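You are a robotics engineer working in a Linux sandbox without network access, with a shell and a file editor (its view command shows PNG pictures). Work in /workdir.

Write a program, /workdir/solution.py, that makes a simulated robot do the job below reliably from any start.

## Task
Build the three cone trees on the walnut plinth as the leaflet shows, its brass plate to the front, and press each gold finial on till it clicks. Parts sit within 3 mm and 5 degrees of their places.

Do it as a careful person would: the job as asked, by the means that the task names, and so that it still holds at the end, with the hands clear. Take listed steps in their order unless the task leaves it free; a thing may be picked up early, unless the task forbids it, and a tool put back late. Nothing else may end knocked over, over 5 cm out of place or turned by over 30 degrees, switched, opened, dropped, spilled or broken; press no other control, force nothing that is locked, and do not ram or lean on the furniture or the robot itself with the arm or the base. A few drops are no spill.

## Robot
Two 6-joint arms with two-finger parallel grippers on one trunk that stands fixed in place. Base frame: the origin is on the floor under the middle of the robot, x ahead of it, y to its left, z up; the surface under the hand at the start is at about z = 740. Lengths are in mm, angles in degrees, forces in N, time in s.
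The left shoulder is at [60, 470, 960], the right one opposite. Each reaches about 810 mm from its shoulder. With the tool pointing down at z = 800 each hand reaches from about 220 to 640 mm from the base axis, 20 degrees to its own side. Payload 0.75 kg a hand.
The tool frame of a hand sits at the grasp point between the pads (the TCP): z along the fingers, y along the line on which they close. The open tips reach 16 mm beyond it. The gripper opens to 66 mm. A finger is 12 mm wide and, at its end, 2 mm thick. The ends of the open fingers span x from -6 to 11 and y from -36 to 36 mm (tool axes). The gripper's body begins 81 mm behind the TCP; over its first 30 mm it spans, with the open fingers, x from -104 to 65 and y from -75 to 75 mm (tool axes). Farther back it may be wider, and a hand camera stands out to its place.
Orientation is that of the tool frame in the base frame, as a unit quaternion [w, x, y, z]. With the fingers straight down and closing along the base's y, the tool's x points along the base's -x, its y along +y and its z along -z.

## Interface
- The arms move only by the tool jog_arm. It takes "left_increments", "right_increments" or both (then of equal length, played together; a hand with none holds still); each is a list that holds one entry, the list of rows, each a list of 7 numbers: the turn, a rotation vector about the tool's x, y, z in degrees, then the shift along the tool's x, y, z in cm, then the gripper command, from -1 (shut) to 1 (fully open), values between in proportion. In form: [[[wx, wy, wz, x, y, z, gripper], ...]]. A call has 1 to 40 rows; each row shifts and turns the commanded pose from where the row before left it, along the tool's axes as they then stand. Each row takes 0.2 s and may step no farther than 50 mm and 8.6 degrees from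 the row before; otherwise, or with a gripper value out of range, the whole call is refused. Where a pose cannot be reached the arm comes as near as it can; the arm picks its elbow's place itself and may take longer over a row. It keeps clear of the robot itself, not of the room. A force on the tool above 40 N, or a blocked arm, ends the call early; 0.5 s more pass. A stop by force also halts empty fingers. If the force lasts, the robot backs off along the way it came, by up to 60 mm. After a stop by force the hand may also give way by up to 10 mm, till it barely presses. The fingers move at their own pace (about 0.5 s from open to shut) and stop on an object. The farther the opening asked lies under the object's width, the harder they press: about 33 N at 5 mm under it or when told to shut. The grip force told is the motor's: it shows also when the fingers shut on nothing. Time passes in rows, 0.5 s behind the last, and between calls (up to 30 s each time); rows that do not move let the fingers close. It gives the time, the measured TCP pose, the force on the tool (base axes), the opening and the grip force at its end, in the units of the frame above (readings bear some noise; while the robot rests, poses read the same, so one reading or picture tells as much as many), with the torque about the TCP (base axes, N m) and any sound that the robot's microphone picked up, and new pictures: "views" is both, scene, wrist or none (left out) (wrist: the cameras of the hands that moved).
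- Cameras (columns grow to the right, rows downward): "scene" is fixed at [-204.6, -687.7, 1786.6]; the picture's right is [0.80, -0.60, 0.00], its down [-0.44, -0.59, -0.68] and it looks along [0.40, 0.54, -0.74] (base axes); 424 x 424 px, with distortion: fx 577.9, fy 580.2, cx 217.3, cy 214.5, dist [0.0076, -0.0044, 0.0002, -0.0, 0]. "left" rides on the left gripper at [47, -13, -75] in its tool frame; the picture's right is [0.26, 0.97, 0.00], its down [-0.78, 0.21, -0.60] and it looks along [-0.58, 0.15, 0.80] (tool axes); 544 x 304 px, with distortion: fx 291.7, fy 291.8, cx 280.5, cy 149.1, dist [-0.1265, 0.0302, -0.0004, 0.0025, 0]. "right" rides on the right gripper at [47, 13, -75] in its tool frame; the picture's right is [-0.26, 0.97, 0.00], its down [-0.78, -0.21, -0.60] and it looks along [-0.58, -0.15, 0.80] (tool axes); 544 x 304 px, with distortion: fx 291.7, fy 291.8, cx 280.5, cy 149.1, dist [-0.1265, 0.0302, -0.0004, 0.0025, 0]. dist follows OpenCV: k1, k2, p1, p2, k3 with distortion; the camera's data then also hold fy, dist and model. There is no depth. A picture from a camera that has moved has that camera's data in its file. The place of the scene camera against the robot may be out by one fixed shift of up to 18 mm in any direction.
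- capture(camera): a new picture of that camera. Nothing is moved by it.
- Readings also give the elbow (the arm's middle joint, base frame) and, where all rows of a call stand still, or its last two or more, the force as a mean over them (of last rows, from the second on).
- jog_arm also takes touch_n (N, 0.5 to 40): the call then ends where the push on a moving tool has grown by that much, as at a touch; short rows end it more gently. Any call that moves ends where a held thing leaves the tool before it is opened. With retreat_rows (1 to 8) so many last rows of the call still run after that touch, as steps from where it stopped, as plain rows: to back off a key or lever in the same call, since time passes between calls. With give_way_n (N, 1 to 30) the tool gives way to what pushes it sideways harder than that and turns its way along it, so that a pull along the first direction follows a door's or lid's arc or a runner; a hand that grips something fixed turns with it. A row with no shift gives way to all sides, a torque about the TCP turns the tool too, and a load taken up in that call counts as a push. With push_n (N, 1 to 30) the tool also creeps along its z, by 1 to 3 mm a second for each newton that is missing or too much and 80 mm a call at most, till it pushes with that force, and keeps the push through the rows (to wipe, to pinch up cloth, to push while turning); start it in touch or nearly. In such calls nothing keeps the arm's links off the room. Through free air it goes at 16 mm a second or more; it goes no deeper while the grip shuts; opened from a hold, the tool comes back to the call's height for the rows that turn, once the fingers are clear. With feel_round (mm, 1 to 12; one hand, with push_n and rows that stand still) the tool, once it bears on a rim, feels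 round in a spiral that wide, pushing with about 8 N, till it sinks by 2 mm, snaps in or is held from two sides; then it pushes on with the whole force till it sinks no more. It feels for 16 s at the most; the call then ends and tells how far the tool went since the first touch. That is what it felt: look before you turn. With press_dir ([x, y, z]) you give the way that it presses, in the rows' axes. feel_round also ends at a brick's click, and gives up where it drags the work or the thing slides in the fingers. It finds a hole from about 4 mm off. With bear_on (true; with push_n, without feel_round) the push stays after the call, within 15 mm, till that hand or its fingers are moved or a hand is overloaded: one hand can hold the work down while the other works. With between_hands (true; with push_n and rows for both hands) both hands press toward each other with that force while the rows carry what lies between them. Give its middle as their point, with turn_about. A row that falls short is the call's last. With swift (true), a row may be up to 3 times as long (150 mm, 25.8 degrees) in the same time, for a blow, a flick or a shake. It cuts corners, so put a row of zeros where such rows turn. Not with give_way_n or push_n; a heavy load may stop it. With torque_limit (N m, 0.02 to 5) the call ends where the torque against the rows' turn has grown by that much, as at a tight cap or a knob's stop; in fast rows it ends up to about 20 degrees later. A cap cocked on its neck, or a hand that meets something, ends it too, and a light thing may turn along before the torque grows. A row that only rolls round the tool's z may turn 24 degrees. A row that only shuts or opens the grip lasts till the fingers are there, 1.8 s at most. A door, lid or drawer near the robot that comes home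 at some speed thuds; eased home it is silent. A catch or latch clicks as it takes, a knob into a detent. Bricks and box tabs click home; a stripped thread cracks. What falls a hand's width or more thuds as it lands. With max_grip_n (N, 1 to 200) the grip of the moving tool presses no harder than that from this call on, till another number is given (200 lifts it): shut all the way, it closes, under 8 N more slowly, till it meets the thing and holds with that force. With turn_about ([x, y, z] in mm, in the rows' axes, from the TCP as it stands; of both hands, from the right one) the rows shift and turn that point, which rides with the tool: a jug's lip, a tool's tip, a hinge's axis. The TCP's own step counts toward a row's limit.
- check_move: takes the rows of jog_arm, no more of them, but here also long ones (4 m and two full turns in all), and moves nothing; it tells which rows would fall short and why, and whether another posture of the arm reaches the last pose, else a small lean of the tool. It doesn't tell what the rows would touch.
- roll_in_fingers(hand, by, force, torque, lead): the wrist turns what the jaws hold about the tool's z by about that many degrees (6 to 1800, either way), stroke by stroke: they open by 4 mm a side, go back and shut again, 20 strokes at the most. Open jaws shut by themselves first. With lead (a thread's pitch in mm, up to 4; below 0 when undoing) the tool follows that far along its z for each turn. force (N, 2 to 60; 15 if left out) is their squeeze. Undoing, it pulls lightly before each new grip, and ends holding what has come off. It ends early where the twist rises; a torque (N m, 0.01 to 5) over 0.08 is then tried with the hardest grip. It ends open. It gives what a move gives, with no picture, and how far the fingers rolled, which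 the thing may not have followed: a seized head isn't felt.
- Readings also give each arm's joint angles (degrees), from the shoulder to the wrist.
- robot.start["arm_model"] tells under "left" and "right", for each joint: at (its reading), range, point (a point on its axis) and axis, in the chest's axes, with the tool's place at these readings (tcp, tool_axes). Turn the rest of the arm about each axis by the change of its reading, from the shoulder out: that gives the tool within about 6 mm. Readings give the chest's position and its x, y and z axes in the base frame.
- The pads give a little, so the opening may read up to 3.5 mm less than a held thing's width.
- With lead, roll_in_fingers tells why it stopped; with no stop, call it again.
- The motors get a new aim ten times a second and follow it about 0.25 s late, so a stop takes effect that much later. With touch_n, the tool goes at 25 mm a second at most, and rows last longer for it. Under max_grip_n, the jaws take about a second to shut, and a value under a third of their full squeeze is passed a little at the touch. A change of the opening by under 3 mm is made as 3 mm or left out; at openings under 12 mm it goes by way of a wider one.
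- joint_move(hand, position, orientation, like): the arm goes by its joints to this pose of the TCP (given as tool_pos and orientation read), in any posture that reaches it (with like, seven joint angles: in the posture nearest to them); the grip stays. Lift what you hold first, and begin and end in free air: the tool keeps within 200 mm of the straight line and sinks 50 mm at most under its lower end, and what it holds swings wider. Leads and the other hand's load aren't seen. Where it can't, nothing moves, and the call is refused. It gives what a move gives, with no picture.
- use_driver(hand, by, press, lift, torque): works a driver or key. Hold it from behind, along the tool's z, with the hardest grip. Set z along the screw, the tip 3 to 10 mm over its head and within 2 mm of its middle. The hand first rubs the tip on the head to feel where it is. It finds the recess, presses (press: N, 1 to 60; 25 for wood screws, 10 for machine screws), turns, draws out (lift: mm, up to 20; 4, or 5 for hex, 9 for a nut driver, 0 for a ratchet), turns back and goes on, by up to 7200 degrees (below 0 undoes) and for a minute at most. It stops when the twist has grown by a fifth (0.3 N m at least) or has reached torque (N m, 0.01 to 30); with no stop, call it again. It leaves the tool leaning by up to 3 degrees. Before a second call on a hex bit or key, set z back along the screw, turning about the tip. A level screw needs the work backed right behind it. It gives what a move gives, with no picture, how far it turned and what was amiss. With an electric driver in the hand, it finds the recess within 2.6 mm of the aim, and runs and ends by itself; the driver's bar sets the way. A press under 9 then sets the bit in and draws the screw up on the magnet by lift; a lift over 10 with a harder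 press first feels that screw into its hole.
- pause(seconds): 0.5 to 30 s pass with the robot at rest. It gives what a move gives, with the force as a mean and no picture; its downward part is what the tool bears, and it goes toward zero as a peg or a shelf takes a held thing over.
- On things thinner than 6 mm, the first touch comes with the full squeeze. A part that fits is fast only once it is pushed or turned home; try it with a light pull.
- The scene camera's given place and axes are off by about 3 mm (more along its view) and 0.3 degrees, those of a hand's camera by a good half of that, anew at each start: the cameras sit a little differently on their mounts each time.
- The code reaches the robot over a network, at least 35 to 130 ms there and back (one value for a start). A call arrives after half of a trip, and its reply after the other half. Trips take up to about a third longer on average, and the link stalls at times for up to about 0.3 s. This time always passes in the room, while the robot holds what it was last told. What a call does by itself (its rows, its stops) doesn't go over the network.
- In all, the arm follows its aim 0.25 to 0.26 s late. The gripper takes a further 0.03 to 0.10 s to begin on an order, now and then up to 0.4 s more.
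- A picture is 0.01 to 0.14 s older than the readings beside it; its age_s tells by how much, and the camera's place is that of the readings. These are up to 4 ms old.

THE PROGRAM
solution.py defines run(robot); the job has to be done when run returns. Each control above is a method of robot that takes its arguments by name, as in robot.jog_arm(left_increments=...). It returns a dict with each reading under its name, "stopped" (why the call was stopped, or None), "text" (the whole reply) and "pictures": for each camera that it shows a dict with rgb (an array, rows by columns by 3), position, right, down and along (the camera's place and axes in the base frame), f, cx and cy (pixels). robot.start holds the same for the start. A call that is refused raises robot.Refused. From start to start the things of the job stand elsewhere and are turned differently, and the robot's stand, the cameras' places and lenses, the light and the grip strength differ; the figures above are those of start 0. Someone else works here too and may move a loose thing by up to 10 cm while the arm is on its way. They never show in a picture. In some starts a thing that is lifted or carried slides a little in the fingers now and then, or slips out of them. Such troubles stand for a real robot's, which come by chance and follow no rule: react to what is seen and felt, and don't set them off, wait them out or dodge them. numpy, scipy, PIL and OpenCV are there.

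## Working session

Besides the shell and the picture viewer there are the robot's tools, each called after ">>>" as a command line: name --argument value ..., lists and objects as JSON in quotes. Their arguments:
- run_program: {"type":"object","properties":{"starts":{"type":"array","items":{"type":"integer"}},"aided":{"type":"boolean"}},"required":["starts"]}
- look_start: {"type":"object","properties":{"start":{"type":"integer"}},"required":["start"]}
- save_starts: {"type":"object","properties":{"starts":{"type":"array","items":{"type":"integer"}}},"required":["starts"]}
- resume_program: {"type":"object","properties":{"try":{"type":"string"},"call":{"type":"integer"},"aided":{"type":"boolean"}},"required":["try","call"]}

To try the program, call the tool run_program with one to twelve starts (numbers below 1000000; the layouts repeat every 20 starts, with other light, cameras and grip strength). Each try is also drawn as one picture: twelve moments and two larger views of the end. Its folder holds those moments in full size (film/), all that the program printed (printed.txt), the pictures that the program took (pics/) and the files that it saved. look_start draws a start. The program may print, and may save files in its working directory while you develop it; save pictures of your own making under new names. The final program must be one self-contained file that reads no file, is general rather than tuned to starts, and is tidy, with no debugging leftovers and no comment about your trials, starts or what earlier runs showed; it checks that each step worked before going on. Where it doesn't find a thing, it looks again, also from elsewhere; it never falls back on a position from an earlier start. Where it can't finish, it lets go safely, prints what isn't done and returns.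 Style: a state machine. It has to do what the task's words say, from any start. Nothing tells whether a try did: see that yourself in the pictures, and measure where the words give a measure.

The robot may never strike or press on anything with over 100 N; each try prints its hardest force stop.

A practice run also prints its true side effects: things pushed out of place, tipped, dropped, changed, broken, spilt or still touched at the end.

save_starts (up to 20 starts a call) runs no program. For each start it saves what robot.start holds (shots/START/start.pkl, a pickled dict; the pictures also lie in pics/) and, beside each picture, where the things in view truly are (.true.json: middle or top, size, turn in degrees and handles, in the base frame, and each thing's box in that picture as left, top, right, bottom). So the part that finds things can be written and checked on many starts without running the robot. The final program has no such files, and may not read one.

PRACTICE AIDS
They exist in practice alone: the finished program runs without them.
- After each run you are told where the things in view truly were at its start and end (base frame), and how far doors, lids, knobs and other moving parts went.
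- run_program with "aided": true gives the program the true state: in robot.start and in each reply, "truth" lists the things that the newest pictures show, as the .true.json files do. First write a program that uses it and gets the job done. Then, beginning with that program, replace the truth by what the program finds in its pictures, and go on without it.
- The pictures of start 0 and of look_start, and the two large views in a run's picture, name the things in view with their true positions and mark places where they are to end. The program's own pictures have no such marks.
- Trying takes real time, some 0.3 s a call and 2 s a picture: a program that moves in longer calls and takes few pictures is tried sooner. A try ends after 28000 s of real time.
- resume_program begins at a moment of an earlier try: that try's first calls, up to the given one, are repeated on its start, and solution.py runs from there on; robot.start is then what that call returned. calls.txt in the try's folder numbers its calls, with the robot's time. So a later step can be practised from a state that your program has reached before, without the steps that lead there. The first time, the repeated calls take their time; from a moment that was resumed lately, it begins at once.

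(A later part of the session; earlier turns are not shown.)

```bash
cd /workdir && cat src/60_plan.py src/37_parts.py src/25_gripper.py
```

```text
# ----------------------------------------------------------------------------- choosing postures

AZIMUTHS = np.arange(-180, 180, 6.0)
LEANS = (35, 25, 45, 55, 70, 90, 18, 10)
STAND_OFF = 65.0
DESCENT = 6.0
HOVER = 17.0
LIFT = 45.0
PAD_MIDDLE = 3.0
# A finial is pressed with the palm, whose slot takes its spike, while the fingers stand open round the tree.
PALM = np.array([-1.2, 0.0, -68.7])
SPIKE = 17.0
PRESS_STAND_OFF = 88.0


def way_cost(q, gap, least=2.5):
    """Prefers room, and postures away from full stretch and from the joints' limits."""
    q = np.nan_to_num(q)
    excess = [(60 - q[..., 2]) / 22, (32 - q[..., 4]) / 9, (q[..., 4] - 105) / 9, np.abs(q[..., 3]) / 45,
              (np.abs(q[..., 5]) - 60) / 50]
    strain = sum(np.maximum(term, 0) ** 2 for term in excess).max(1)
    return np.where(gap >= least, strain + (np.maximum(12 - gap, 0) / 4) ** 2, np.inf)


def grip_pose(scene, part, rot):
    """Where the tool stands when it grips a part with that rotation, and by how much the floor holds it up."""
    kind = part.kind
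    place = part.pose.at(kind.grip) - rot @ [PAD_MIDDLE, 0, kind.depth]
    halves = np.outer([-1, 1], [kind.width / 2, kind.opening / 2 + 2]).ravel()
    tips = box((-1, 8), halves, (16.5,)) @ np.swapaxes(rot, -1, -2) + place[..., None, :]
    raised = np.maximum((scene.floor_at(tips) - 1.5 - tips[..., 2]).max(-1), 0)
    return place + raised[..., None] * UP, raised


def press_pose(finial, rot):
    return finial.pose.at(SPIKE) - rot @ PALM


def planned_load(kind, lean):
    """A part as it would sit in the fingers, in the tool's axes."""
    axis = UP @ attitude(0, lean)
    return Part(kind, Pose([PAD_MIDDLE, 0, kind.depth] - kind.grip * axis, axis))


def best_pick(kin, things, scene, part, lean):
    """The cost of the best way to pick a part up, with the tool's rotation and the fingers' opening."""
    kind = part.kind
    rots = frame_of(part.pose.axis) @ attitude(AZIMUTHS, lean)
    places, raised = grip_pose(scene, part, rots)
    ups, backs = np.array([0, 1, 0.6, 0])[:, None] * DESCENT, np.array([0, 0, 0.4, 1])[:, None] * STAND_OFF
    ways = places[:, None] + ups * UP - backs * rots[:, None, :, 2]
    others = [thing for thing in things if thing is not part]
    if not part.stands() and part.bounds()[0][2] > PLINTH_TOP - 8:
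        others = [thing for thing in others if thing is not scene.plinth]
    floor = TABLE_TOP - 3
    lifts = places[:, None] + np.array([[0, 0, 20], [0, 0, LIFT]])
    lifting = Space(kin, others, kind.width).along(rots[:, None], lifts, floor)[1]
    picks = []
    for opening, penalty in ((kind.opening, 0.0), (kind.width + 11, 2.5)):
        q, gap = Space(kin, others, opening).along(rots[:, None], ways, floor)
        own = Space(kin, [part], opening).along(rots[:, None], ways, floor)[1]
        gap = np.where((own > 1.5) & (raised < 6.5), np.minimum(gap, lifting), -1)
        cost = way_cost(q, gap) + (raised / 2.5) ** 2 + penalty
        picks.append((cost.min(), rots[cost.argmin()], opening))
    return min(picks, key=lambda pick: pick[0])


def best_seating(kin, things, load, seat, entry, least=5.5):
    """The cost of the best way to lower a load from entry into a pose, and the tool's rotation."""
    forward = unit(np.cross([0, 1, 0], load.pose.axis))
    upright = np.array([forward, np.cross(load.pose.axis, forward), load.pose.axis])
    rots = frame_of(seat.axis) @ about(2, AZIMUTHS) @ upright
    places = np.linspace(entry + HOVER * UP, seat.foot + 2 * UP, 5) - (rots @ load.pose.foot)[:, None]
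    retreat = places[:, -1:] - np.array([[0.4], [1]]) * STAND_OFF * rots[:, None, :, 2]
    ways = np.concatenate([places, retreat], 1)
    cost = way_cost(*Space(kin, things, load.kind.opening).along(rots[:, None], ways, BOARD_TOP - 1), least)
    return cost.min(), rots[cost.argmin()]


def best_press(kin, things, finial):
    """The cost of the best way to press a finial home, and the tool's rotation."""
    azimuths, leans = (grid.ravel() for grid in np.meshgrid(AZIMUTHS, (0, 5, 10, 15, 20, 25, 32)))
    rots = attitude(azimuths, leans)
    ways = press_pose(finial, rots)[:, None] - np.array([[0], [0.4], [1]]) * PRESS_STAND_OFF * rots[:, None, :, 2]
    others = [thing for thing in things if thing is not finial]
    q, gap = Space(kin, others, FULL_OPENING).along(rots[:, None], ways)
    # The arm is softest sideways, and the slot steadies the rod better if it doesn't run that way.
    sideways = np.maximum(55 - np.abs(np.nan_to_num(q[:, 0, 5])), 0)
    cost = way_cost(q, gap) + (leans / 14) ** 2 + (sideways / 35) ** 2
    return cost.min(), rots[cost.argmin()]


def vantages(space, eye, marks, near, ignoring, rng):
    """Up to two postures, close to a given one, from which the camera sees the marks from different sides.

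    eye is the camera's view in the tool's axes."""
    swing, lean, reach, u, v = rng.uniform((-65, 0, 100, 0.12, 0.15), (65, 42, 210, 0.88, 0.85), (1200, 5)).T
    across = space.kin.pose(near)[0][:, 1]
    rots = attitude(np.degrees(np.arctan2(-across[0], across[1])) + swing, lean)
    spots = eye.eye + reach[:, None] * eye.rays(np.column_stack([u, v]) * eye.size)
    places = marks[0] - (rots @ spots[..., None])[..., 0]
    seen = eye.sees((marks - places[:, None]) @ rots, 8).mean(1)
    keep = np.flatnonzero(seen > 0.5)
    q, gap = space.along(rots[keep, None], places[keep, None])
    keep, q, gap = keep[gap > 14], q[gap > 14], gap[gap > 14]
    if not len(keep):
        return []
    eyes = places[keep] + rots[keep] @ eye.eye
    lines = marks + np.linspace(0.05, 0.8, 16)[:, None, None, None] * (eyes[:, None] - marks)
    hidden = (gaps(lines, [thing for thing in space.things if thing not in ignoring]) < 1).any(0).mean(1)
    effort = np.linalg.norm((q[:, 0] - near) * JOINT_LEVERS, axis=1)
    cost = 12 * (1 - seen[keep] + hidden) + 0.5 * way_cost(q, gap - 10) + reach[keep] / 100 + effort / 300
    bearings = unit(eyes - marks[0])
    first = cost.argmin()
    apart = np.degrees(np.arccos(np.clip(bearings @ bearings[first], -1, 1)))
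    second = (cost + (np.maximum(40 - apart, 0) / 16) ** 2).argmin()
    return [q[i, 0] for i in dict.fromkeys((second, first))]


# ----------------------------------------------------------------------------- the parts

TENON_LENGTH = 11.2


def rod_shape(length):
    shoulder = length - TENON_LENGTH
    return Shape([(0, 0), (3.7, 0), (4.95, 1.3), (4.95, shoulder - 0.9), (4.05, shoulder), (2.95, shoulder),
                  (2.95, length - 1.2), (1.7, length), (0, length)], smooth=(1, 2, 4, 6))


def disc_shape(radius):
    return Shape([(5.5, 0), (radius, 0), (radius, 3.2), (radius - 6.5, 3.2), (radius - 6.5, 8), (11, 8), (11, 20),
                  (5.5, 20)])


def cone_shape(radius, height):
    return Shape([(radius - 2, 0), (radius, 0), (8.4, height + 0.9), (6.5, height + 0.9)])


SPOOL = Shape([(5.5, 0.8), (16.8, 0), (16.8, 3.1), (15, 4.8), (15, 29.8), (16.8, 31.5), (16.8, 34.6), (5.5, 33.7)])
COLLAR = Shape([(21.2, 3.2), (22, 3.2), (25.3, 7), (22, 17), (18, 19)], ragged=(2, 3))
FINIAL = Shape([(3.2, 0), (7.6, 0), (9.9, 3), (11.25, 6.5), (11.5, 10.5), (11.3, 14.5), (9.6, 18.3), (5, 23.1), (0, 30.6)],
               smooth=range(1, 8))
HOLE = Shape([(0, 0), (5.4, 0), (0, 0.01)])
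TENON = Shape([(0, 0), (2.95, 0), (2.95, 10), (1.7, TENON_LENGTH), (0, TENON_LENGTH)], smooth=(2,))
ROD_TOP = rod_shape(60)
PLINTH_FACE = Oblong(89.3, 319.2)
BALL = 11.0
BALL_SHAPE = Shape([(11.3 * np.sin(a), BALL - BALL * np.cos(a)) for a in np.linspace(0, np.pi, 9)], smooth=range(9))


@dataclasses.dataclass(eq=False)
class Kind:
    """What a part looks like, how it is held and how high above the plinth its foot belongs."""

    name: str
    role: str
    shape: Shape
    rings: tuple
    seat: float
    grip: float
    depth: float
    width: float
    opening: float
    force: float
    taper: float = 0.0

    def lying(self, spot, azimuth):
        """The pose of such a part on its side, with its middle over a spot on the floor."""
        axis = unit(heading(azimuth) - self.taper * UP)
        foot = spot - self.shape.height / 2 * axis * [1, 1, 0]
        return Pose(foot + self.shape.radius / np.hypot(1, self.taper) * UP, axis)


def rod(name, length):
    return Kind(name, "rod", rod_shape(length), (), -22.0, max(44, length - 132), 7, 9.9, 32, 200)


def disc(name, radius):
    return Kind(name, "disc", disc_shape(radius), ((radius, 3), (11, 20), (5.3, 20)), 34.0, 19.5, 9, 22, 42, 200)


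def cone(name, radius, height):
    rings = ((radius, 3), (8.5, height), (6.5, height))
    return Kind(name, "cone", cone_shape(radius, height), rings, 37.2, height - 22, 8, 31.5, 52, 19, 0.235)


def collar(cone_height):
    return Kind("collar", "collar", COLLAR, ((19, 20), (25, 3)), cone_height - 21.3, 12, 9, 50.5, 66, 25)


def finial(cone_height):
    return Kind("finial", "finial", FINIAL, ((11.8, 11),), cone_height + 39.0, 12, 10, 22.5, 44, 200)


SPOOL_KIND = Kind("spool", "spool", SPOOL, ((17, 34), (5.3, 34)), 0.0, 32, 8, 34, 54, 200)
# The leaflet: its steps in order, each with the trees from the robot's right to its left.
LEAFLET = [
    [rod("short rod", 151.5), rod("long rod", 191.5), rod("medium rod", 171.5)],
    [SPOOL_KIND] * 3,
    [disc("small disc", 29), disc("large disc", 39), disc("medium disc", 34)],
    [cone("brocade cone", 27.5, 80), cone("paisley cone", 37.5, 120), cone("striped cone", 32.5, 100)],
    [collar(80), collar(120), collar(100)],
    [finial(80), finial(120), finial(100)],
]


class Part:
    def __init__(self, kind, pose):
        self.kind, self.pose = kind, pose

    def stands(self):
        return self.pose.axis[2] > 0.7

    def middle(self):
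        return self.pose.at(self.kind.shape.height / 2)

    def top(self):
        return self.pose.at(self.kind.shape.height)

    def surface(self):
        return self.kind.shape.surface() @ frame_of(self.pose.axis).T + self.pose.foot

    def bounds(self):
        ends = np.array([self.pose.foot, self.top()])
        girth = self.kind.shape.radius * np.sqrt(np.maximum(1 - self.pose.axis ** 2, 0))
        return ends.min(0) - girth, ends.max(0) + girth

    def distance(self, points):
        offsets = points - self.pose.foot
        height = offsets @ self.pose.axis
        radius = np.sqrt(np.maximum((offsets ** 2).sum(-1) - height ** 2, 0))
        return self.kind.shape.distance(radius, height)


class Block:
    """A box that the hands keep away from."""

    def __init__(self, middle, size, rot=np.eye(3)):
        self.middle, self.half, self.rot = np.array(middle, float), np.array(size) / 2, rot

    def bounds(self):
        reach = np.abs(self.rot) @ self.half
        return self.middle - reach, self.middle + reach

    def beyond(self, points):
        """How far points lie outside each pair of faces."""
        return np.abs((points - self.middle) @ self.rot) - self.half

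    def distance(self, points):
        return np.linalg.norm(np.maximum(self.beyond(points), 0), axis=-1)


@functools.lru_cache(maxsize=None)
def gripper_solids(opening, side):
    """The gripper as convex bodies in the tool's axes: the fingers first, then the body."""
    half = opening / 2
    bodies = []
    for s in (1, -1):
        sections = [((-1, 8), 0, 2, 16.5), ((-8, 12), 0, 9, 0), ((-24, 25), 3.5, 29, -35), ((-29, 29), 5, 29, -50)]
        bodies.append(np.vstack([box(xs, (s * (half + a), s * (half + b)), (z,)) for xs, a, b, z in sections]))
    bodies += [box((-22, 21), (s * (half - 4), s * (half + 29)), (-73, -52)) for s in (1, -1)]
    bodies.append(box((-25, 23), (-75, 75), (-100, -73)))
    bodies.append(box((-40, 12), (-16, 16), (-135, -85)))
    bodies.append([[x, y, z] for x, z in ((-104, -96), (-64, -113), (-74, -135), (-112, -118), (-40, -135))
                   for y in (-22, 22)])
    bodies.append(box((23, 64), (13 * side - 11, 13 * side + 11), (-93, -71)))
    bodies.append(np.vstack([40 * heading(np.arange(0, 360, 45.0)) + z * UP for z in (-135, -230)]))
    return [Solid(corners) for corners in bodies]


@functools.lru_cache(maxsize=None)
def gripper_points(opening, side):
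    """Points spread over the gripper's outside: those of the fingers, and those of the body."""
    solids, groups = gripper_solids(opening, side), []
    for solid in solids:
        triangles = solid.corners[ConvexHull(solid.corners).simplices]
        shares = np.array([[a, b, 24 - a - b] for a in range(25) for b in range(25 - a)]) / 24
        points = (shares @ triangles).reshape(-1, 3)
        points = points[np.unique(np.floor(points / 10), axis=0, return_index=True)[1]]
        points = points[np.min([other.distance(points) for other in solids], 0) > -1]
        groups.append(np.vstack([solid.corners, points]))
    return np.vstack(groups[:2]), np.vstack(groups[2:])
```

```bash
cd /workdir
ls runs | awk -F_ '{print $1}' | sort | uniq -c | awk '{printf "%s:%s ", $2, $1}'; echo; cat dev/expT.py dev/one.py dev/pulses.py; cat dev/wrap.py
```

```text
002:1 003:1 004:3 005:1 006:1 007:1 008:1 009:1 010:1 011:3 012:1 013:1 014:1 015:1 016:1 017:8 018:1 019:1 020:1 021:1 022:3 023:6 024:6 025:8 026:6 027:1 028:3 029:1 030:1 031:8 032:1 033:1 034:2 035:1 036:2 037:4 038:4 039:8 040:10 041:1 042:1 043:12 044:8 045:11 
def real_run(robot):
    seed = int(abs(robot.start['left_tool_pos'][0] * 10 + robot.start['right_tool_pos'][1] * 10)); K = seed % 3; rng = np.random.default_rng(seed)
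    one_tree(K); log('TREE', K, os.getcwd())
    def bear(hand, rot, pos, contact):
        log('BEAR', rot[:, 1], pos + rot @ contact); hand.push(rot, pos, contact, [1, 2]); show(K)
        n = post = 0
        while post < 40:
            force = 17 if hand.clicked else 6 + n // 8
            off = rng.uniform(-1, 1, 2) * [2, 4]; log('PULSE', n, force, hand.clicked, off)
            try: hand.push(rot, pos + rot[:, :2] @ off, contact, force * np.array([0.35, 0.7, 1, 1, 1, 1, 1, 0.4, 0.1]))
            except Trouble as t:
                print(n, force, hand.clicked, str(t)[40:130], hand.heard); show(K)
                if 'thud' in hand.heard or 'at 4' not in str(t): raise Done
                hand.slide(rot, pos + 3 * UP); hand.push(rot, pos, contact, [1, 2])
            if hand.heard: print(n, force, hand.heard)
            n += 1; post += hand.clicked; show(K)
            if (hand.pose()[1] - pos)[2] < -14: print('slid off', n); break
        raise Done
    Hand.bear_down = bear
    try: Job(robot).run()
    except Done: pass
import os
def one_tree(K):
    Scene.step = lambda s: len(s.trees[K])
    Scene.wanted = lambda s: {K: LEAFLET[len(s.trees[K])][K]} if len(s.trees[K]) < 6 else {}
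class Done(BaseException): pass
def show(K):
    r = DEV['rec'].capture(camera='scene'); Y = DEV['job'].scene.holes[K]
    T = sorted((t for t in r['truth'] if np.hypot(*(t['centre'] - Y)[:2]) < 40), key=lambda t: t['centre'][2])
    log('   T', ' '.join('%s(%.0f,%.0f,%.0f t%d y%.0f)' % (t['name'].split()[-1][:3], *t['centre'], t['tilt'], t['yaw']) for t in T))
import sys,re,glob
for d in sorted(glob.glob(f'/workdir/runs/{sys.argv[1]}*')):
    L=open(d+'/log.txt').read().split('BEAR')
    if len(L)<2: print(d,'none'); continue
    print(d.split('/')[-1], re.findall(r'== (\w+) press finial.*-> (\d).*(lean \d+)',L[0]), end=' ')
    for seg in L[1].split('PULSE')[:int(sys.argv[2])]:
        if ' True' in seg.split('\n')[0]: break
        z=re.search(r'push \S+ z (\S+)',seg); f=re.search(r'fin\((\S+),(\S+),(\S+) t(\d+)',seg); r=re.search(r'rod\(\S+ t(\d+)',seg) or re.search(r'con\(\S+ t(\d+)',seg)
        print((z.group(1)[1:] if z else 'X')+('/%s' % r.group(1) if r else '')+(':%s,t%s'%(f.group(3)[2:],f.group(4)) if f else '')+('*' if 'snap' in seg else ''),end=' ')
    print()


# ===== development wrapper (not part of the final program)
import pickle, time, traceback, sys
np.set_printoptions(precision=1, suppress=True, linewidth=170)
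LOGF = None
def log(*a): print(*a, file=LOGF, flush=True)
class Recorder:
    def __init__(s, robot):
        s.robot, s.start, s.Refused, s.n, s.t = robot, robot.start, robot.Refused, 0, 0
        s.f = open('tape0000.pkl', 'wb'); pickle.dump(dict(robot.start), s.f); s.truth = []
    def __getattr__(s, name):
        def call(**k):
            r = getattr(s.robot, name)(**k); s.n += 1; s.t = r.get('t', s.t)
            if s.f.tell() > 33e6: s.f = open('tape%04d.pkl' % s.n, 'wb')
            pickle.dump((name, k, dict(r)), s.f); s.f.flush()
            if name == 'capture': s.truth = r.get('truth') or []
            odd = [l for l in r['text'].split('\n') if l.startswith('heard') or 'reach' in l]
            if r.get('stopped') or odd: log('      !!', s.n, r.get('stopped'), odd)
            return r
        return call
DEV = {}
def wrap(owner, name, after=None, before=None):
    fn = getattr(owner, name) if not isinstance(owner, dict) else owner[name]
    def w(*a, **k):
        if before: before(*a, **k)
        r = fn(*a, **k)
        if after: after(r, *a, **k)
        return r
    w.__name__ = name
    if isinstance(owner, dict): owner[name] = w
    else: setattr(owner, name, w)
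def tilt(p): return angle_between(p.axis, UP)
def near_truth(name, P):
    T = [t for t in DEV['rec'].truth if name.split()[-1] in t['name']]
    if not T: return ''
    t = min(T, key=lambda t: np.linalg.norm(np.array(t['centre']) - P)); return f"T{t['centre']} {t['tilt']}"
def instrument():
    rec = lambda: DEV['rec']
    for n in [n for n in ('calibrate survey choose approach grasp carry sight mate leave release recover finish press inspect straighten').split() if hasattr(Job, n)]:
        wrap(Job, n, before=lambda j, n=n: log(f'[{rec().n} t{rec().t:.0f} c{time.process_time():.0f}] {n}'))
    def chosen(r, j):
        m = j.move
        if m: log('   ==', m.hand.name, ('press ' if r.__name__ == 'press' else '') + m.part.kind.name, m.part.pose.foot, 'tilt %.0f' % tilt(m.part.pose), '->', m.tree, m.rest and (m.rest.foot, m.rest.axis), 'lean %.0f' % angle_between(-m.rot[:, 2], m.part.pose.axis), 'q', m.hand.kin.joints(m.rot, grip_pose(j.scene, m.part, m.rot)[0]))
    wrap(Job, 'choose', after=chosen, before=lambda j: open('state_%d.pkl' % rec().n, 'wb').write(freeze(j)))
    def stock(r, s, plan, held=None): log('   stock', len(s.loose), [(p.kind.name.split()[0][:5], *p.pose.foot.round().astype(int).tolist(), round(tilt(p.pose))) for p in s.loose], 'holes', s.holes.ravel())
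    wrap(Scene, 'take_stock', after=stock)
    wrap(Job, 'review', before=lambda j: j.tours and log('   REVIEW', *[(p.middle() - h)[:2] for h, t in zip(j.scene.holes, j.scene.trees) for p in (t[3], t[5])]))
    wrap(Job, 'plan_nudge', after=lambda m, j, tree, part: log('   NUDGE', m.hand.name, part.kind.name, tree, 'lean %.0f' % angle_between(-m.rot[:, 2], UP)))
    FITS = open('fits.pkl', 'wb')
    wrap(HandView, '__init__', after=lambda r, v, *a: setattr(v, 'n', rec().n))
    def record(who, r, shape, guess, views, spread, pivot):
        name = next((k.name for st in LEAFLET for k in st if k.shape is shape), None) or next(k for k, v in globals().items() if v is shape)
        vs = [(v.n, v.rot, v.eye, [(a, b, [x.corners.astype('f4') for x in c]) for a, b, c in v.screens], v.tool) for v in views]
        pickle.dump(dict(who=who, name=name, n=rec().n, guess=(guess.foot, guess.axis), spread=spread, pivot=pivot, views=vs, pose=(r[0].foot, r[0].axis), support=r[1], truth=rec().truth), FITS); FITS.flush()
    def fitted(r, shape, guess, views, spread, pivot=0.0):
        who = sys._getframe(2).f_code.co_name
        if who == 'look' and spread is IN_HAND: record(who, r, shape, guess, views, spread, pivot)
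        if who in ('resting_pose', 'find_rods', '<listcomp>', '<genexpr>', 'look', 'fit_finial', 'find_fallen'): return
        record(who, r, shape, guess, views, spread, pivot)
        log('   fit', who, 'd', r[0].at(pivot) - guess.at(pivot), 'foot', r[0].foot, 'tilt %.1f sup %.2f' % (tilt(r[0]), r[1]), near_truth(DEV['job'].move.part.kind.name, r[0].foot) if DEV['job'].move else '')
    wrap(globals(), 'fit_pose', after=fitted)
    def looked(r, h):
        p = h.load.pose; log('   held', rec().n, p.at(h.kind.grip), 'lean %.1f side %.1f' % (np.degrees(np.arctan2(-p.axis[0], -p.axis[2])), np.degrees(p.axis[1])), 'open', h.hand.opening, 'mid', h.pose().at(h.kind.shape.height / 2), near_truth(h.kind.name, h.pose().foot))
    wrap(Hold, 'look', after=looked)
    def held(r, h, hand, part): log('   grip', h.gripped.at(h.kind.grip), 'lean %.1f' % np.degrees(np.arctan2(-h.gripped.axis[0], -h.gripped.axis[2])), 'open', hand.opening, 'y off %.1f' % part.pose.within(*hand.pose()).at(h.kind.grip)[1])
    wrap(Hold, '__init__', after=held)
    def moved(r, h, foot, **k): DEV.setdefault('mv', []).append((foot[2], h.pose().foot - foot))
    wrap(Hold, 'move', after=moved)
    def flush(tag):
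        def f(r, h, *a, **k): log('     ', tag, rec().n, r if r is not None else '', ' '.join('%.0f:(%.1f %.1f %.1f)' % (z, *e) for z, e in DEV.pop('mv', [])))
        return f
    wrap(Hold, 'sink', after=flush('sink')); wrap(Hold, 'centre', after=flush('centre'))
    wrap(globals(), 'collar_on', after=lambda r, cone, views: log('   collar', r and (r.foot - cone.top())[2]))
    def pushed(r, hand, rot, pos, contact, force): log('      push', max(force), 'z %.1f' % (hand.pose()[1] + hand.pose()[0] @ contact)[2], hand.pose()[1] + hand.pose()[0] @ contact - pos - rot @ contact, np.array(hand.reply[hand.name + '_force']), hand.opening)
    wrap(Hand, 'push', after=pushed)
    def travelled(r, hand, corners, *a, **k):
        if DEV['job'].scene: log('      go', hand.name, len(corners), hand.q, 'miss', hand.pose()[1] - hand.kin.pose(corners[-1])[1])
    wrap(Hand, 'travel', after=travelled)
    wrap(Scene, 'sits', after=lambda r, s, tree, part, views: log('   book', tree, part.kind.name, r, len(views)))
    wrap(Trouble, '__init__', before=lambda s, *a: log('   TROUBLE', rec().n, *a))
    wrap(Job, '__init__', before=lambda j, r: DEV.update(job=j))
import io, base64, zlib
def freeze(job):
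    class P(pickle.Pickler):
        def persistent_id(s, o):
            if o is DEV['rec']: return ('robot',)
            if isinstance(o, Kind): return ('kind',) + next((i, k) for i, st in enumerate(LEAFLET) for k, x in enumerate(st) if x is o)
            if isinstance(o, type) and o.__name__ in ('Job Hand Kinematics Scene Block Part Pose Move').split(): return ('cls', o.__name__)
            if isinstance(o, dict) and 'text' in o or isinstance(o, View): return ('none',)
    f = io.BytesIO(); d = {k: v for k, v in job.__dict__.items() if k not in ('move', 'hold')}; P(f).dump(d); return f.getvalue()
def thaw(data):
    class U(pickle.Unpickler):
        def persistent_load(s, p):
            return {'robot': lambda: DEV['rec'], 'kind': lambda: LEAFLET[p[1]][p[2]], 'cls': lambda: globals()[p[1]], 'none': lambda: None}[p[0]]()
    return U(io.BytesIO(data)).load()
RESUME = None
def real_run(robot):
    job = Job(robot)
    if RESUME:
        job.__dict__.update(thaw(zlib.decompress(base64.b64decode(RESUME[1])))); robot.n = RESUME[0]
        for h in job.hands: h.read(robot.start) if h.name + '_opening' in robot.start else None; h.look()
        job.calibrate = job.choose
    job.run()
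def run(robot):
    global LOGF
    LOGF = open('log.txt', 'w'); DEV['rec'] = Recorder(robot); instrument()
    try: real_run(DEV['rec'])
    except Exception:
        log(traceback.format_exc()); print(traceback.format_exc()[-200:])
    s = DEV['job'].scene
    print('built', [len(t) for t in s.trees] if s else None, 'calls', DEV['rec'].n, 'cpu %.0f' % time.process_time(), 'MB', __import__('resource').getrusage(0).ru_maxrss // 1024)
```

```bash
cd /workdir && cat dev/expU.py dev/expV.py; grep -l -i "thud" runs/*/log.txt runs/*/calls.txt 2>/dev/null | tr '\n' ' '
```

```text
def ramp(hold, seat, top, tag):
    hand = hold.hand; place, contact = hold.tool_place(seat), hold.load.pose.at(hold.kind.grip)
    log('RAMP', tag, 'lean %.0f' % angle_between(-hold.rot[:, 2], UP), 'q', hand.q, 'at', hold.pose().foot - seat, hand.opening)
    for f in np.arange(2, top + 1, 2.0):
        if hand.clicked or hold.pose().foot[2] < seat[2] - 4 - 3 * (tag == 'wedge'): break
        t0 = time.perf_counter(); hand.push(hold.rot, place, contact, [f - 1, f])
        log('  STEP', f, hold.pose().foot - seat, np.array(hand.reply[hand.name + '_force']), hand.opening, hand.reply[hand.name + '_grasp_force'], hand.heard, 'wall %.2f' % (time.perf_counter() - t0))
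    print(tag[0], 'L%.0f' % angle_between(-hold.rot[:, 2], UP), f - 2, hand.clicked, end='; ')
    hand.relax()
def seen(hand, seat):
    hand.look(); log('  SEE', [(t['name'].split()[-1], t['centre'], t['tilt']) for t in DEV['rec'].truth if np.linalg.norm((t['centre'] - seat)[:2]) < 25])
_mate = Job.mate
def mate(j):
    nxt = _mate(j); hold = j.hold; hand = hold.hand
    if hold.kind.role != 'finial': return nxt
    seat = j.scene.way_onto(j.move.tree)[0].foot
    hold.sink(hold.pose().foot * [1, 1, 0] + (seat[2] + 5) * UP, seat + 2 * UP, 2.5, 2)
    DEV['nf'] = DEV.get('nf', 0) + 1
    if DEV['nf'] < 3: ramp(hold, seat, 24, 'plain'); seen(hand, seat)
    if not hand.clicked:
        hand.set_opening(34, rest=3)
        axis = UP @ hold.rot
        hold.load.pose = Pose(np.array([3.5, 0, 21.0]) - 12 * axis, axis)
        hold.move(seat + 4 * UP); hold.centre(seat + 1.5 * UP); seen(hand, seat)
        hand.set_opening(16, rest=4)
        ramp(hold, seat, 28, 'wedge'); seen(hand, seat)
    return nxt
Job.mate = mate
def show(K):
    r = DEV['rec'].capture(camera='scene'); Y = DEV['job'].scene.holes[K]
    T = sorted((t for t in r['truth'] if np.hypot(*(t['centre'] - Y)[:2]) < 40), key=lambda t: t['centre'][2])
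    log('   T', ' '.join('%s(%.0f,%.0f,%.0f t%d y%.0f)' % (t['name'].split()[-1][:3], *t['centre'], t['tilt'], t['yaw']) for t in T))
_choose2 = Job.choose
def choose(j):
    for tree, parts in enumerate(j.scene.trees):
        if parts and parts[-1].kind.role == 'finial' and not j.presses[tree]:
            j.presses[tree] = 9; j.move = j.plan_press(tree); return j.press
    return _choose2(j)
Job.choose = choose
def press(j):
    scene, move, hand, finial, rot0 = j.scene, j.move, j.move.hand, j.move.part, j.move.rot
    rng = np.random.default_rng(int(abs(hand.q[0]) * 1e4))
    j.park(j.other(hand)); j.go(hand, hand.joints(rot0, press_pose(finial, rot0) - PRESS_STAND_OFF * rot0[:, 2])); hand.set_opening(66)
    finial.pose, support = fit_pose(FINIAL, finial.pose, [hand.look()], (2.5, 2.5, 1, 1, 1, 0), BALL)
    for above in (18, 13): hand.slide(rot0, press_pose(finial, rot0) + above * UP)
    shift = (scene.holes[move.tree] - finial.middle()) * [1, 1, 0]; post = 0; out = ''
    log('BEAR', move.tree, hand.name, 'lean %.0f' % angle_between(-rot0[:, 2], UP))
    try:
        for n, force in enumerate([7] * 8 + [9] * 6 + [11] * 6 + [14] * 3 + [17, 17, 22, 26] + [17] * 3):
            force = 17 if hand.clicked else force
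            az, off = rng.uniform(-12, 12), rng.uniform(-1, 1, 2) * [2, 3]
            rot = about(2, az) @ rot0; pos = press_pose(finial, rot) + shift + rot[:, :2] @ off * [1, 1, 0]
            log('PULSE', n, force, hand.clicked, az, off)
            hand.slide(rot, pos + 7 * UP); hand.slide(rot, pos + 3 * UP)
            hand.push(rot, pos, PALM, [1, 2]); was = hand.clicked
            hand.push(rot, pos, PALM, force * np.array([0.35, 0.7, 1, 1, 0.4, 0]))
            if hand.heard: out += ' %d@%d %s' % (n, force, hand.heard[7:])
            if 'thud' in hand.heard or (hand.pose()[1] - pos)[2] < -8: out += ' LOST'; show(move.tree); break
            hand.slide(rot, pos + 8 * UP, step=4.0, free=False)
            post += was
            if post > 2: break
    except Trouble as t:
        out += ' %d@%d STOP %s %s' % (n, force, str(t).split(' at ')[-1][:6], hand.heard[7:]); show(move.tree)
    print(move.tree, out, end=' | ')
    hand.relax(); hand.slide(rot, hand.pose()[1] + 14 * UP, step=4.0); hand.slide(rot0, press_pose(finial, rot0) - PRESS_STAND_OFF * rot0[:, 2], rest=1)
    hand.clicked = False
    return j.choose
Job.press = press
runs/006_start0/log.txt runs/008_start0/log.txt runs/009_start0/log.txt runs/023_start44/log.txt runs/023_start45/log.txt runs/024_start43/log.txt runs/024_start48/log.txt runs/024_start52/log.txt runs/025_start41/log.txt runs/025_start42/log.txt runs/025_start43/log.txt runs/025_start44/log.txt runs/025_start45/log.txt runs/025_start48/log.txt runs/025_start52/log.txt runs/025_start56/log.txt runs/026_start45/log.txt runs/031_start100/log.txt runs/031_start106/log.txt runs/043_start106/log.txt runs/044_start101/log.txt 
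```

```bash
cd /workdir && for d in runs/043_*; do echo "== $d: $(cat $d/printed.txt | head -5 | cut -c1-200 | tr '\n' '|')"; done; for d in 031_start100 031_start106 043_start106; do echo "#### $d"; grep -n -B12 -A4 "thud" runs/$d/log.txt | cut -c1-230 | head -60; done
```

```text
== runs/043_start100: 0 6 True row 5 (right hand): the force on the tool passed its limit at 127 N (the readings are from heard: snap|built [5, 0, 0] calls 308 cpu 23 MB 308|
== runs/043_start101: 1 6 False row 5 (right hand): the force on the tool passed its limit at 40 N (the readings are from  |2 6 heard: snap|built [0, 0, 5] calls 385 cpu 23 MB 249|
== runs/043_start102: 4 6 heard: snap|built [5, 0, 0] calls 383 cpu 24 MB 299|
== runs/043_start103: 1 6 heard: snap|built [0, 0, 5] calls 379 cpu 22 MB 279|
== runs/043_start104: 0 6 heard: snap|built [0, 5, 0] calls 393 cpu 23 MB 283|
== runs/043_start105: trouble: the large disc is no longer where it was|73 15 heard: snap|built [0, 5, 0] calls 585 cpu 36 MB 316|
== runs/043_start106: 22 8 False row 5 (right hand): the force on the tool passed its limit at 151 N (the readings are from heard: thud|built [0, 5, 0] calls 352 cpu 23 MB 248|
== runs/043_start107: 0 6 heard: snap|built [0, 5, 0] calls 403 cpu 23 MB 292|
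== runs/043_start108: 20 8 heard: snap|built [5, 0, 0] calls 429 cpu 25 MB 291|
== runs/043_start109: 0 6 heard: snap|built [0, 5, 0] calls 381 cpu 24 MB 272|
== runs/043_start208: trouble: the spool is no longer where it was|0 6 heard: snap|built [0, 5, 0] calls 470 cpu 37 MB 311|
== runs/043_start214: 39 10 heard: snap|built [0, 0, 5] calls 450 cpu 25 MB 290|
#### 031_start100
481-   book 2 finial True 1
482-   book 2 finial True 1
483-[804 t1090 c80] choose
484-   == left press finial [353.2  96.6 914.9] tilt 1 -> 2 None lean 1 q [ 51.4  25.4  78.    2.9  75.9 -86.7]
485-[804 t1090 c80] press
486-      go right 1 [ -5.4 -26.2 114.1   2.7  92.5  -6. ] miss [-0.7 -1.3 -1.6]
487-      go left 1 [ 51.5  26.1  75.7   2.3  78.4 -86.2] miss [ 3.2  0.9 -8.5]
488-   fit press d [-2.  -1.4 -0.1] foot [351.2  95.3 914.9] tilt 0.6 sup 0.83 T[354.0, 94.0, 929.0] 0
489-      push 2.0 z 939.0 [-0.8  0.6 -3.1] [ 2.6 -1.7  3.8] 66.0
490-      push 4.0 z 935.3 [-1.5  0.9 -3.7] [ 1.2 -0.3  8.8] 66.0
491-      push 6.0 z 934.8 [-1.5  0.2 -0.5] [ 2.4 -1.7 11.4] 66.0
492-      push 8.0 z 934.5 [-1.9 -0.2 -0.3] [-1.8  1.4 14.7] 66.0
493:      !! 816 None ['heard: thud']
494-      push 10.0 z 934.2 [-2.  -0.1 -0.4] [-1.4  0.1 14.2] 66.0
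495-      push 12.0 z 934.5 [-2.8 -1.   0.2] [ 0.  -0.5 18.8] 66.0
496-      !! 818 None ['heard: snap']
497-      push 14.0 z 933.2 [-2.2 -0.2 -1.3] [ 0.3 -1.6 17.2] 66.0
#### 031_start106
450-   fit see_placed d [1.1 0.3 1.5] foot [412.9 100.6 914.6] tilt 0.4 sup 0.74 T[495.0, -380.0, 761.0] 0
451-   book 2 finial True 1
452-   book 2 finial True 1
453-[826 t1064 c72] choose
454-   == left press finial [412.9 100.6 914.6] tilt 0 -> 2 None lean 0 q [ 45.1  33.6  64.1   5.2  83.4 -32.7]
455-[826 t1064 c72] press
456-      go right 1 [ -4.4 -27.1 114.9  -0.3  94.1  -0.4] miss [-0.1 -1.7 -1.5]
457-      go left 2 [ 45.5  34.5  61.8   4.4  85.9 -32.3] miss [ -0.8   1.  -10.6]
458-   fit press d [ 0.4 -0.7  0.2] foot [413.2  99.9 914.9] tilt 0.3 sup 0.69 T[495.0, -380.0, 761.0] 0
459-      push 2.0 z 938.1 [-0.7 -0.3 -4.5] [ 1.2 -1.2  4.6] 65.9
460-      push 4.0 z 935.4 [-0.7 -0.4 -2.7] [ 4.  -2.5 10.3] 65.9
461-      push 6.0 z 935.3 [-1.3 -0.4 -0. ] [ 2.  -1.6 11. ] 65.9
462:      !! 837 None ['heard: thud, thud']
463-      push 8.0 z 935.5 [-1.5 -0.2  0.1] [ 1.6 -0.8 14.8] 65.9
464:      !! 838 stopped in row 1 (left hand): the force on the tool passed its limit at 172 N (the readings are from after the stop); the commanded pose is now the measured one ['heard: thud']
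465-   TROUBLE 838 the left arm stopped early: stopped in row 1 (left hand): the force on the tool passed its limit at 172 N (the readings are from after the stop); the commanded pose is now the measured one
466-[838 t1083 c72] recover
467-[841 t1087 c72] survey
468-      go left 2 [ -5.9 -27.2 114.6   6.7  93.5  -5.6] miss [-4.9  0.8  0.5]
#### 043_start106
224-      push 8.0 z 952.7 [ 1.8 -3.5  1.1] [-1.6 -2.1  7.7] 65.9
225-   T dis(407,-12,818 t0 y151) rod(407,-11,847 t0 y-87) con(406,-11,871 t0 y-20) col(406,-11,883 t0 y7) fin(407,-11,948 t3 y-90)
226-PULSE 19 8 False [-0.2  3.3]
227-      push 8.0 z 952.2 [ 1.8 -2.3  1. ] [ -6.7 -10.8   4.3] 65.9
228-   T dis(407,-11,818 t0 y151) rod(407,-11,848 t0 y-86) con(406,-11,871 t0 y-20) col(406,-11,883 t0 y7) fin(406,-11,948 t7 y-89)
229-PULSE 20 8 False [1.9 1.4]
230-      push 8.0 z 952.4 [ 0.9 -1.1  1.7] [-3.3 -4.4  7.4] 65.9
231-   T dis(406,-11,818 t0 y151) rod(406,-11,847 t0 y-85) con(405,-11,871 t0 y-21) col(405,-11,883 t0 y6) fin(404,-12,948 t7 y-89)
232-PULSE 21 8 False [-1.2  1.1]
233-      push 8.0 z 951.9 [-0.4 -1.2  0.4] [-5.6 -6.7  3.6] 65.9
234-   T dis(406,-11,818 t0 y151) rod(407,-11,848 t0 y-85) con(405,-11,871 t0 y-21) col(405,-11,883 t0 y6) fin(406,-11,948 t7 y-89)
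235-PULSE 22 8 False [ 0.7 -1. ]
236:      !! 351 stopped in row 5 (right hand): the force on the tool passed its limit at 151 N (the readings are from after the stop); the commanded pose is now the measured one ['heard: thud']
237-   TROUBLE 351 the right arm stopped early: stopped in row 5 (right hand): the force on the tool passed its limit at 151 N (the readings are from after the stop); the commanded pose is now the measured one
238-   T dis(408,-11,818 t0 y154) rod(408,-11,848 t0 y-70) con(408,-12,871 t0 y-61) col(408,-12,883 t0 y-3)
```

```bash
cd /workdir && grep -H "!!.*force" runs/0[2-4]*/log.txt | sed -e 's/log.txt://' | cut -c1-220 | head -50; ls runs/040_start208 runs/040_start210
```

```text
runs/023_start44/      !! 1121 stopped in row 1 (right hand): the force on the tool passed its limit at 200 N (the readings are from after the stop); the commanded pose is now the measured one ['heard: thud, thud']
runs/024_start50/      !! 1343 stopped in row 1 (left hand): the force on the tool passed its limit at 40 N (the readings are from after the stop); the commanded pose is now the measured one []
runs/024_start56/      !! 1865 stopped in row 1 (right hand): the force on the tool passed its limit at 40 N (the readings are from after the stop); the commanded pose is now the measured one []
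runs/025_start48/      !! 161 stopped in row 2 (left hand): the force on the tool passed its limit at 43 N (the readings are from after the stop); the commanded pose is now the measured one []
runs/025_start52/      !! 156 stopped in row 2 (left hand): the force on the tool passed its limit at 48 N (the readings are from after the stop); the commanded pose is now the measured one []
runs/031_start106/      !! 838 stopped in row 1 (left hand): the force on the tool passed its limit at 172 N (the readings are from after the stop); the commanded pose is now the measured one ['heard: thud']
runs/034_start100/      !! 337 stopped in row 31 (right hand): the force on the tool passed its limit at 40 N (the readings are from after the stop); the commanded pose is now the measured one []
runs/036_start100/      !! 322 stopped in row 1 (right hand): the force on the tool passed its limit at 40 N (the readings are from after the stop); the commanded pose is now the measured one []
runs/037_start100/      !! 894 stopped in row 4 (left hand): the force on the tool passed its limit at 40 N (the readings are from after the stop); the commanded pose is now the measured one ['heard: snap']
runs/043_start100/      !! 307 stopped in row 5 (right hand): the force on the tool passed its limit at 127 N (the readings are from after the stop); the commanded pose is now the measured one ['heard: snap']
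runs/043_start101/      !! 301 stopped in row 5 (right hand): the force on the tool passed its limit at 40 N (the readings are from after the stop); the commanded pose is now the measured one []
runs/043_start106/      !! 351 stopped in row 5 (right hand): the force on the tool passed its limit at 151 N (the readings are from after the stop); the commanded pose is now the measured one ['heard: thud']
runs/044_start106/      !! 277 stopped in row 2 (right hand): the force on the tool passed its limit at 40 N (the readings are from after the stop); the commanded pose is now the measured one ['heard: snap']
runs/044_start44/      !! 244 stopped in row 2 (right hand): the force on the tool passed its limit at 40 N (the readings are from after the stop); the commanded pose is now the measured one ['heard: snap']
runs/040_start208:
calls.txt
film
film.png
pics
printed.txt
solution.py

runs/040_start210:
calls.txt
film
film.png
pics
printed.txt
solution.py
```

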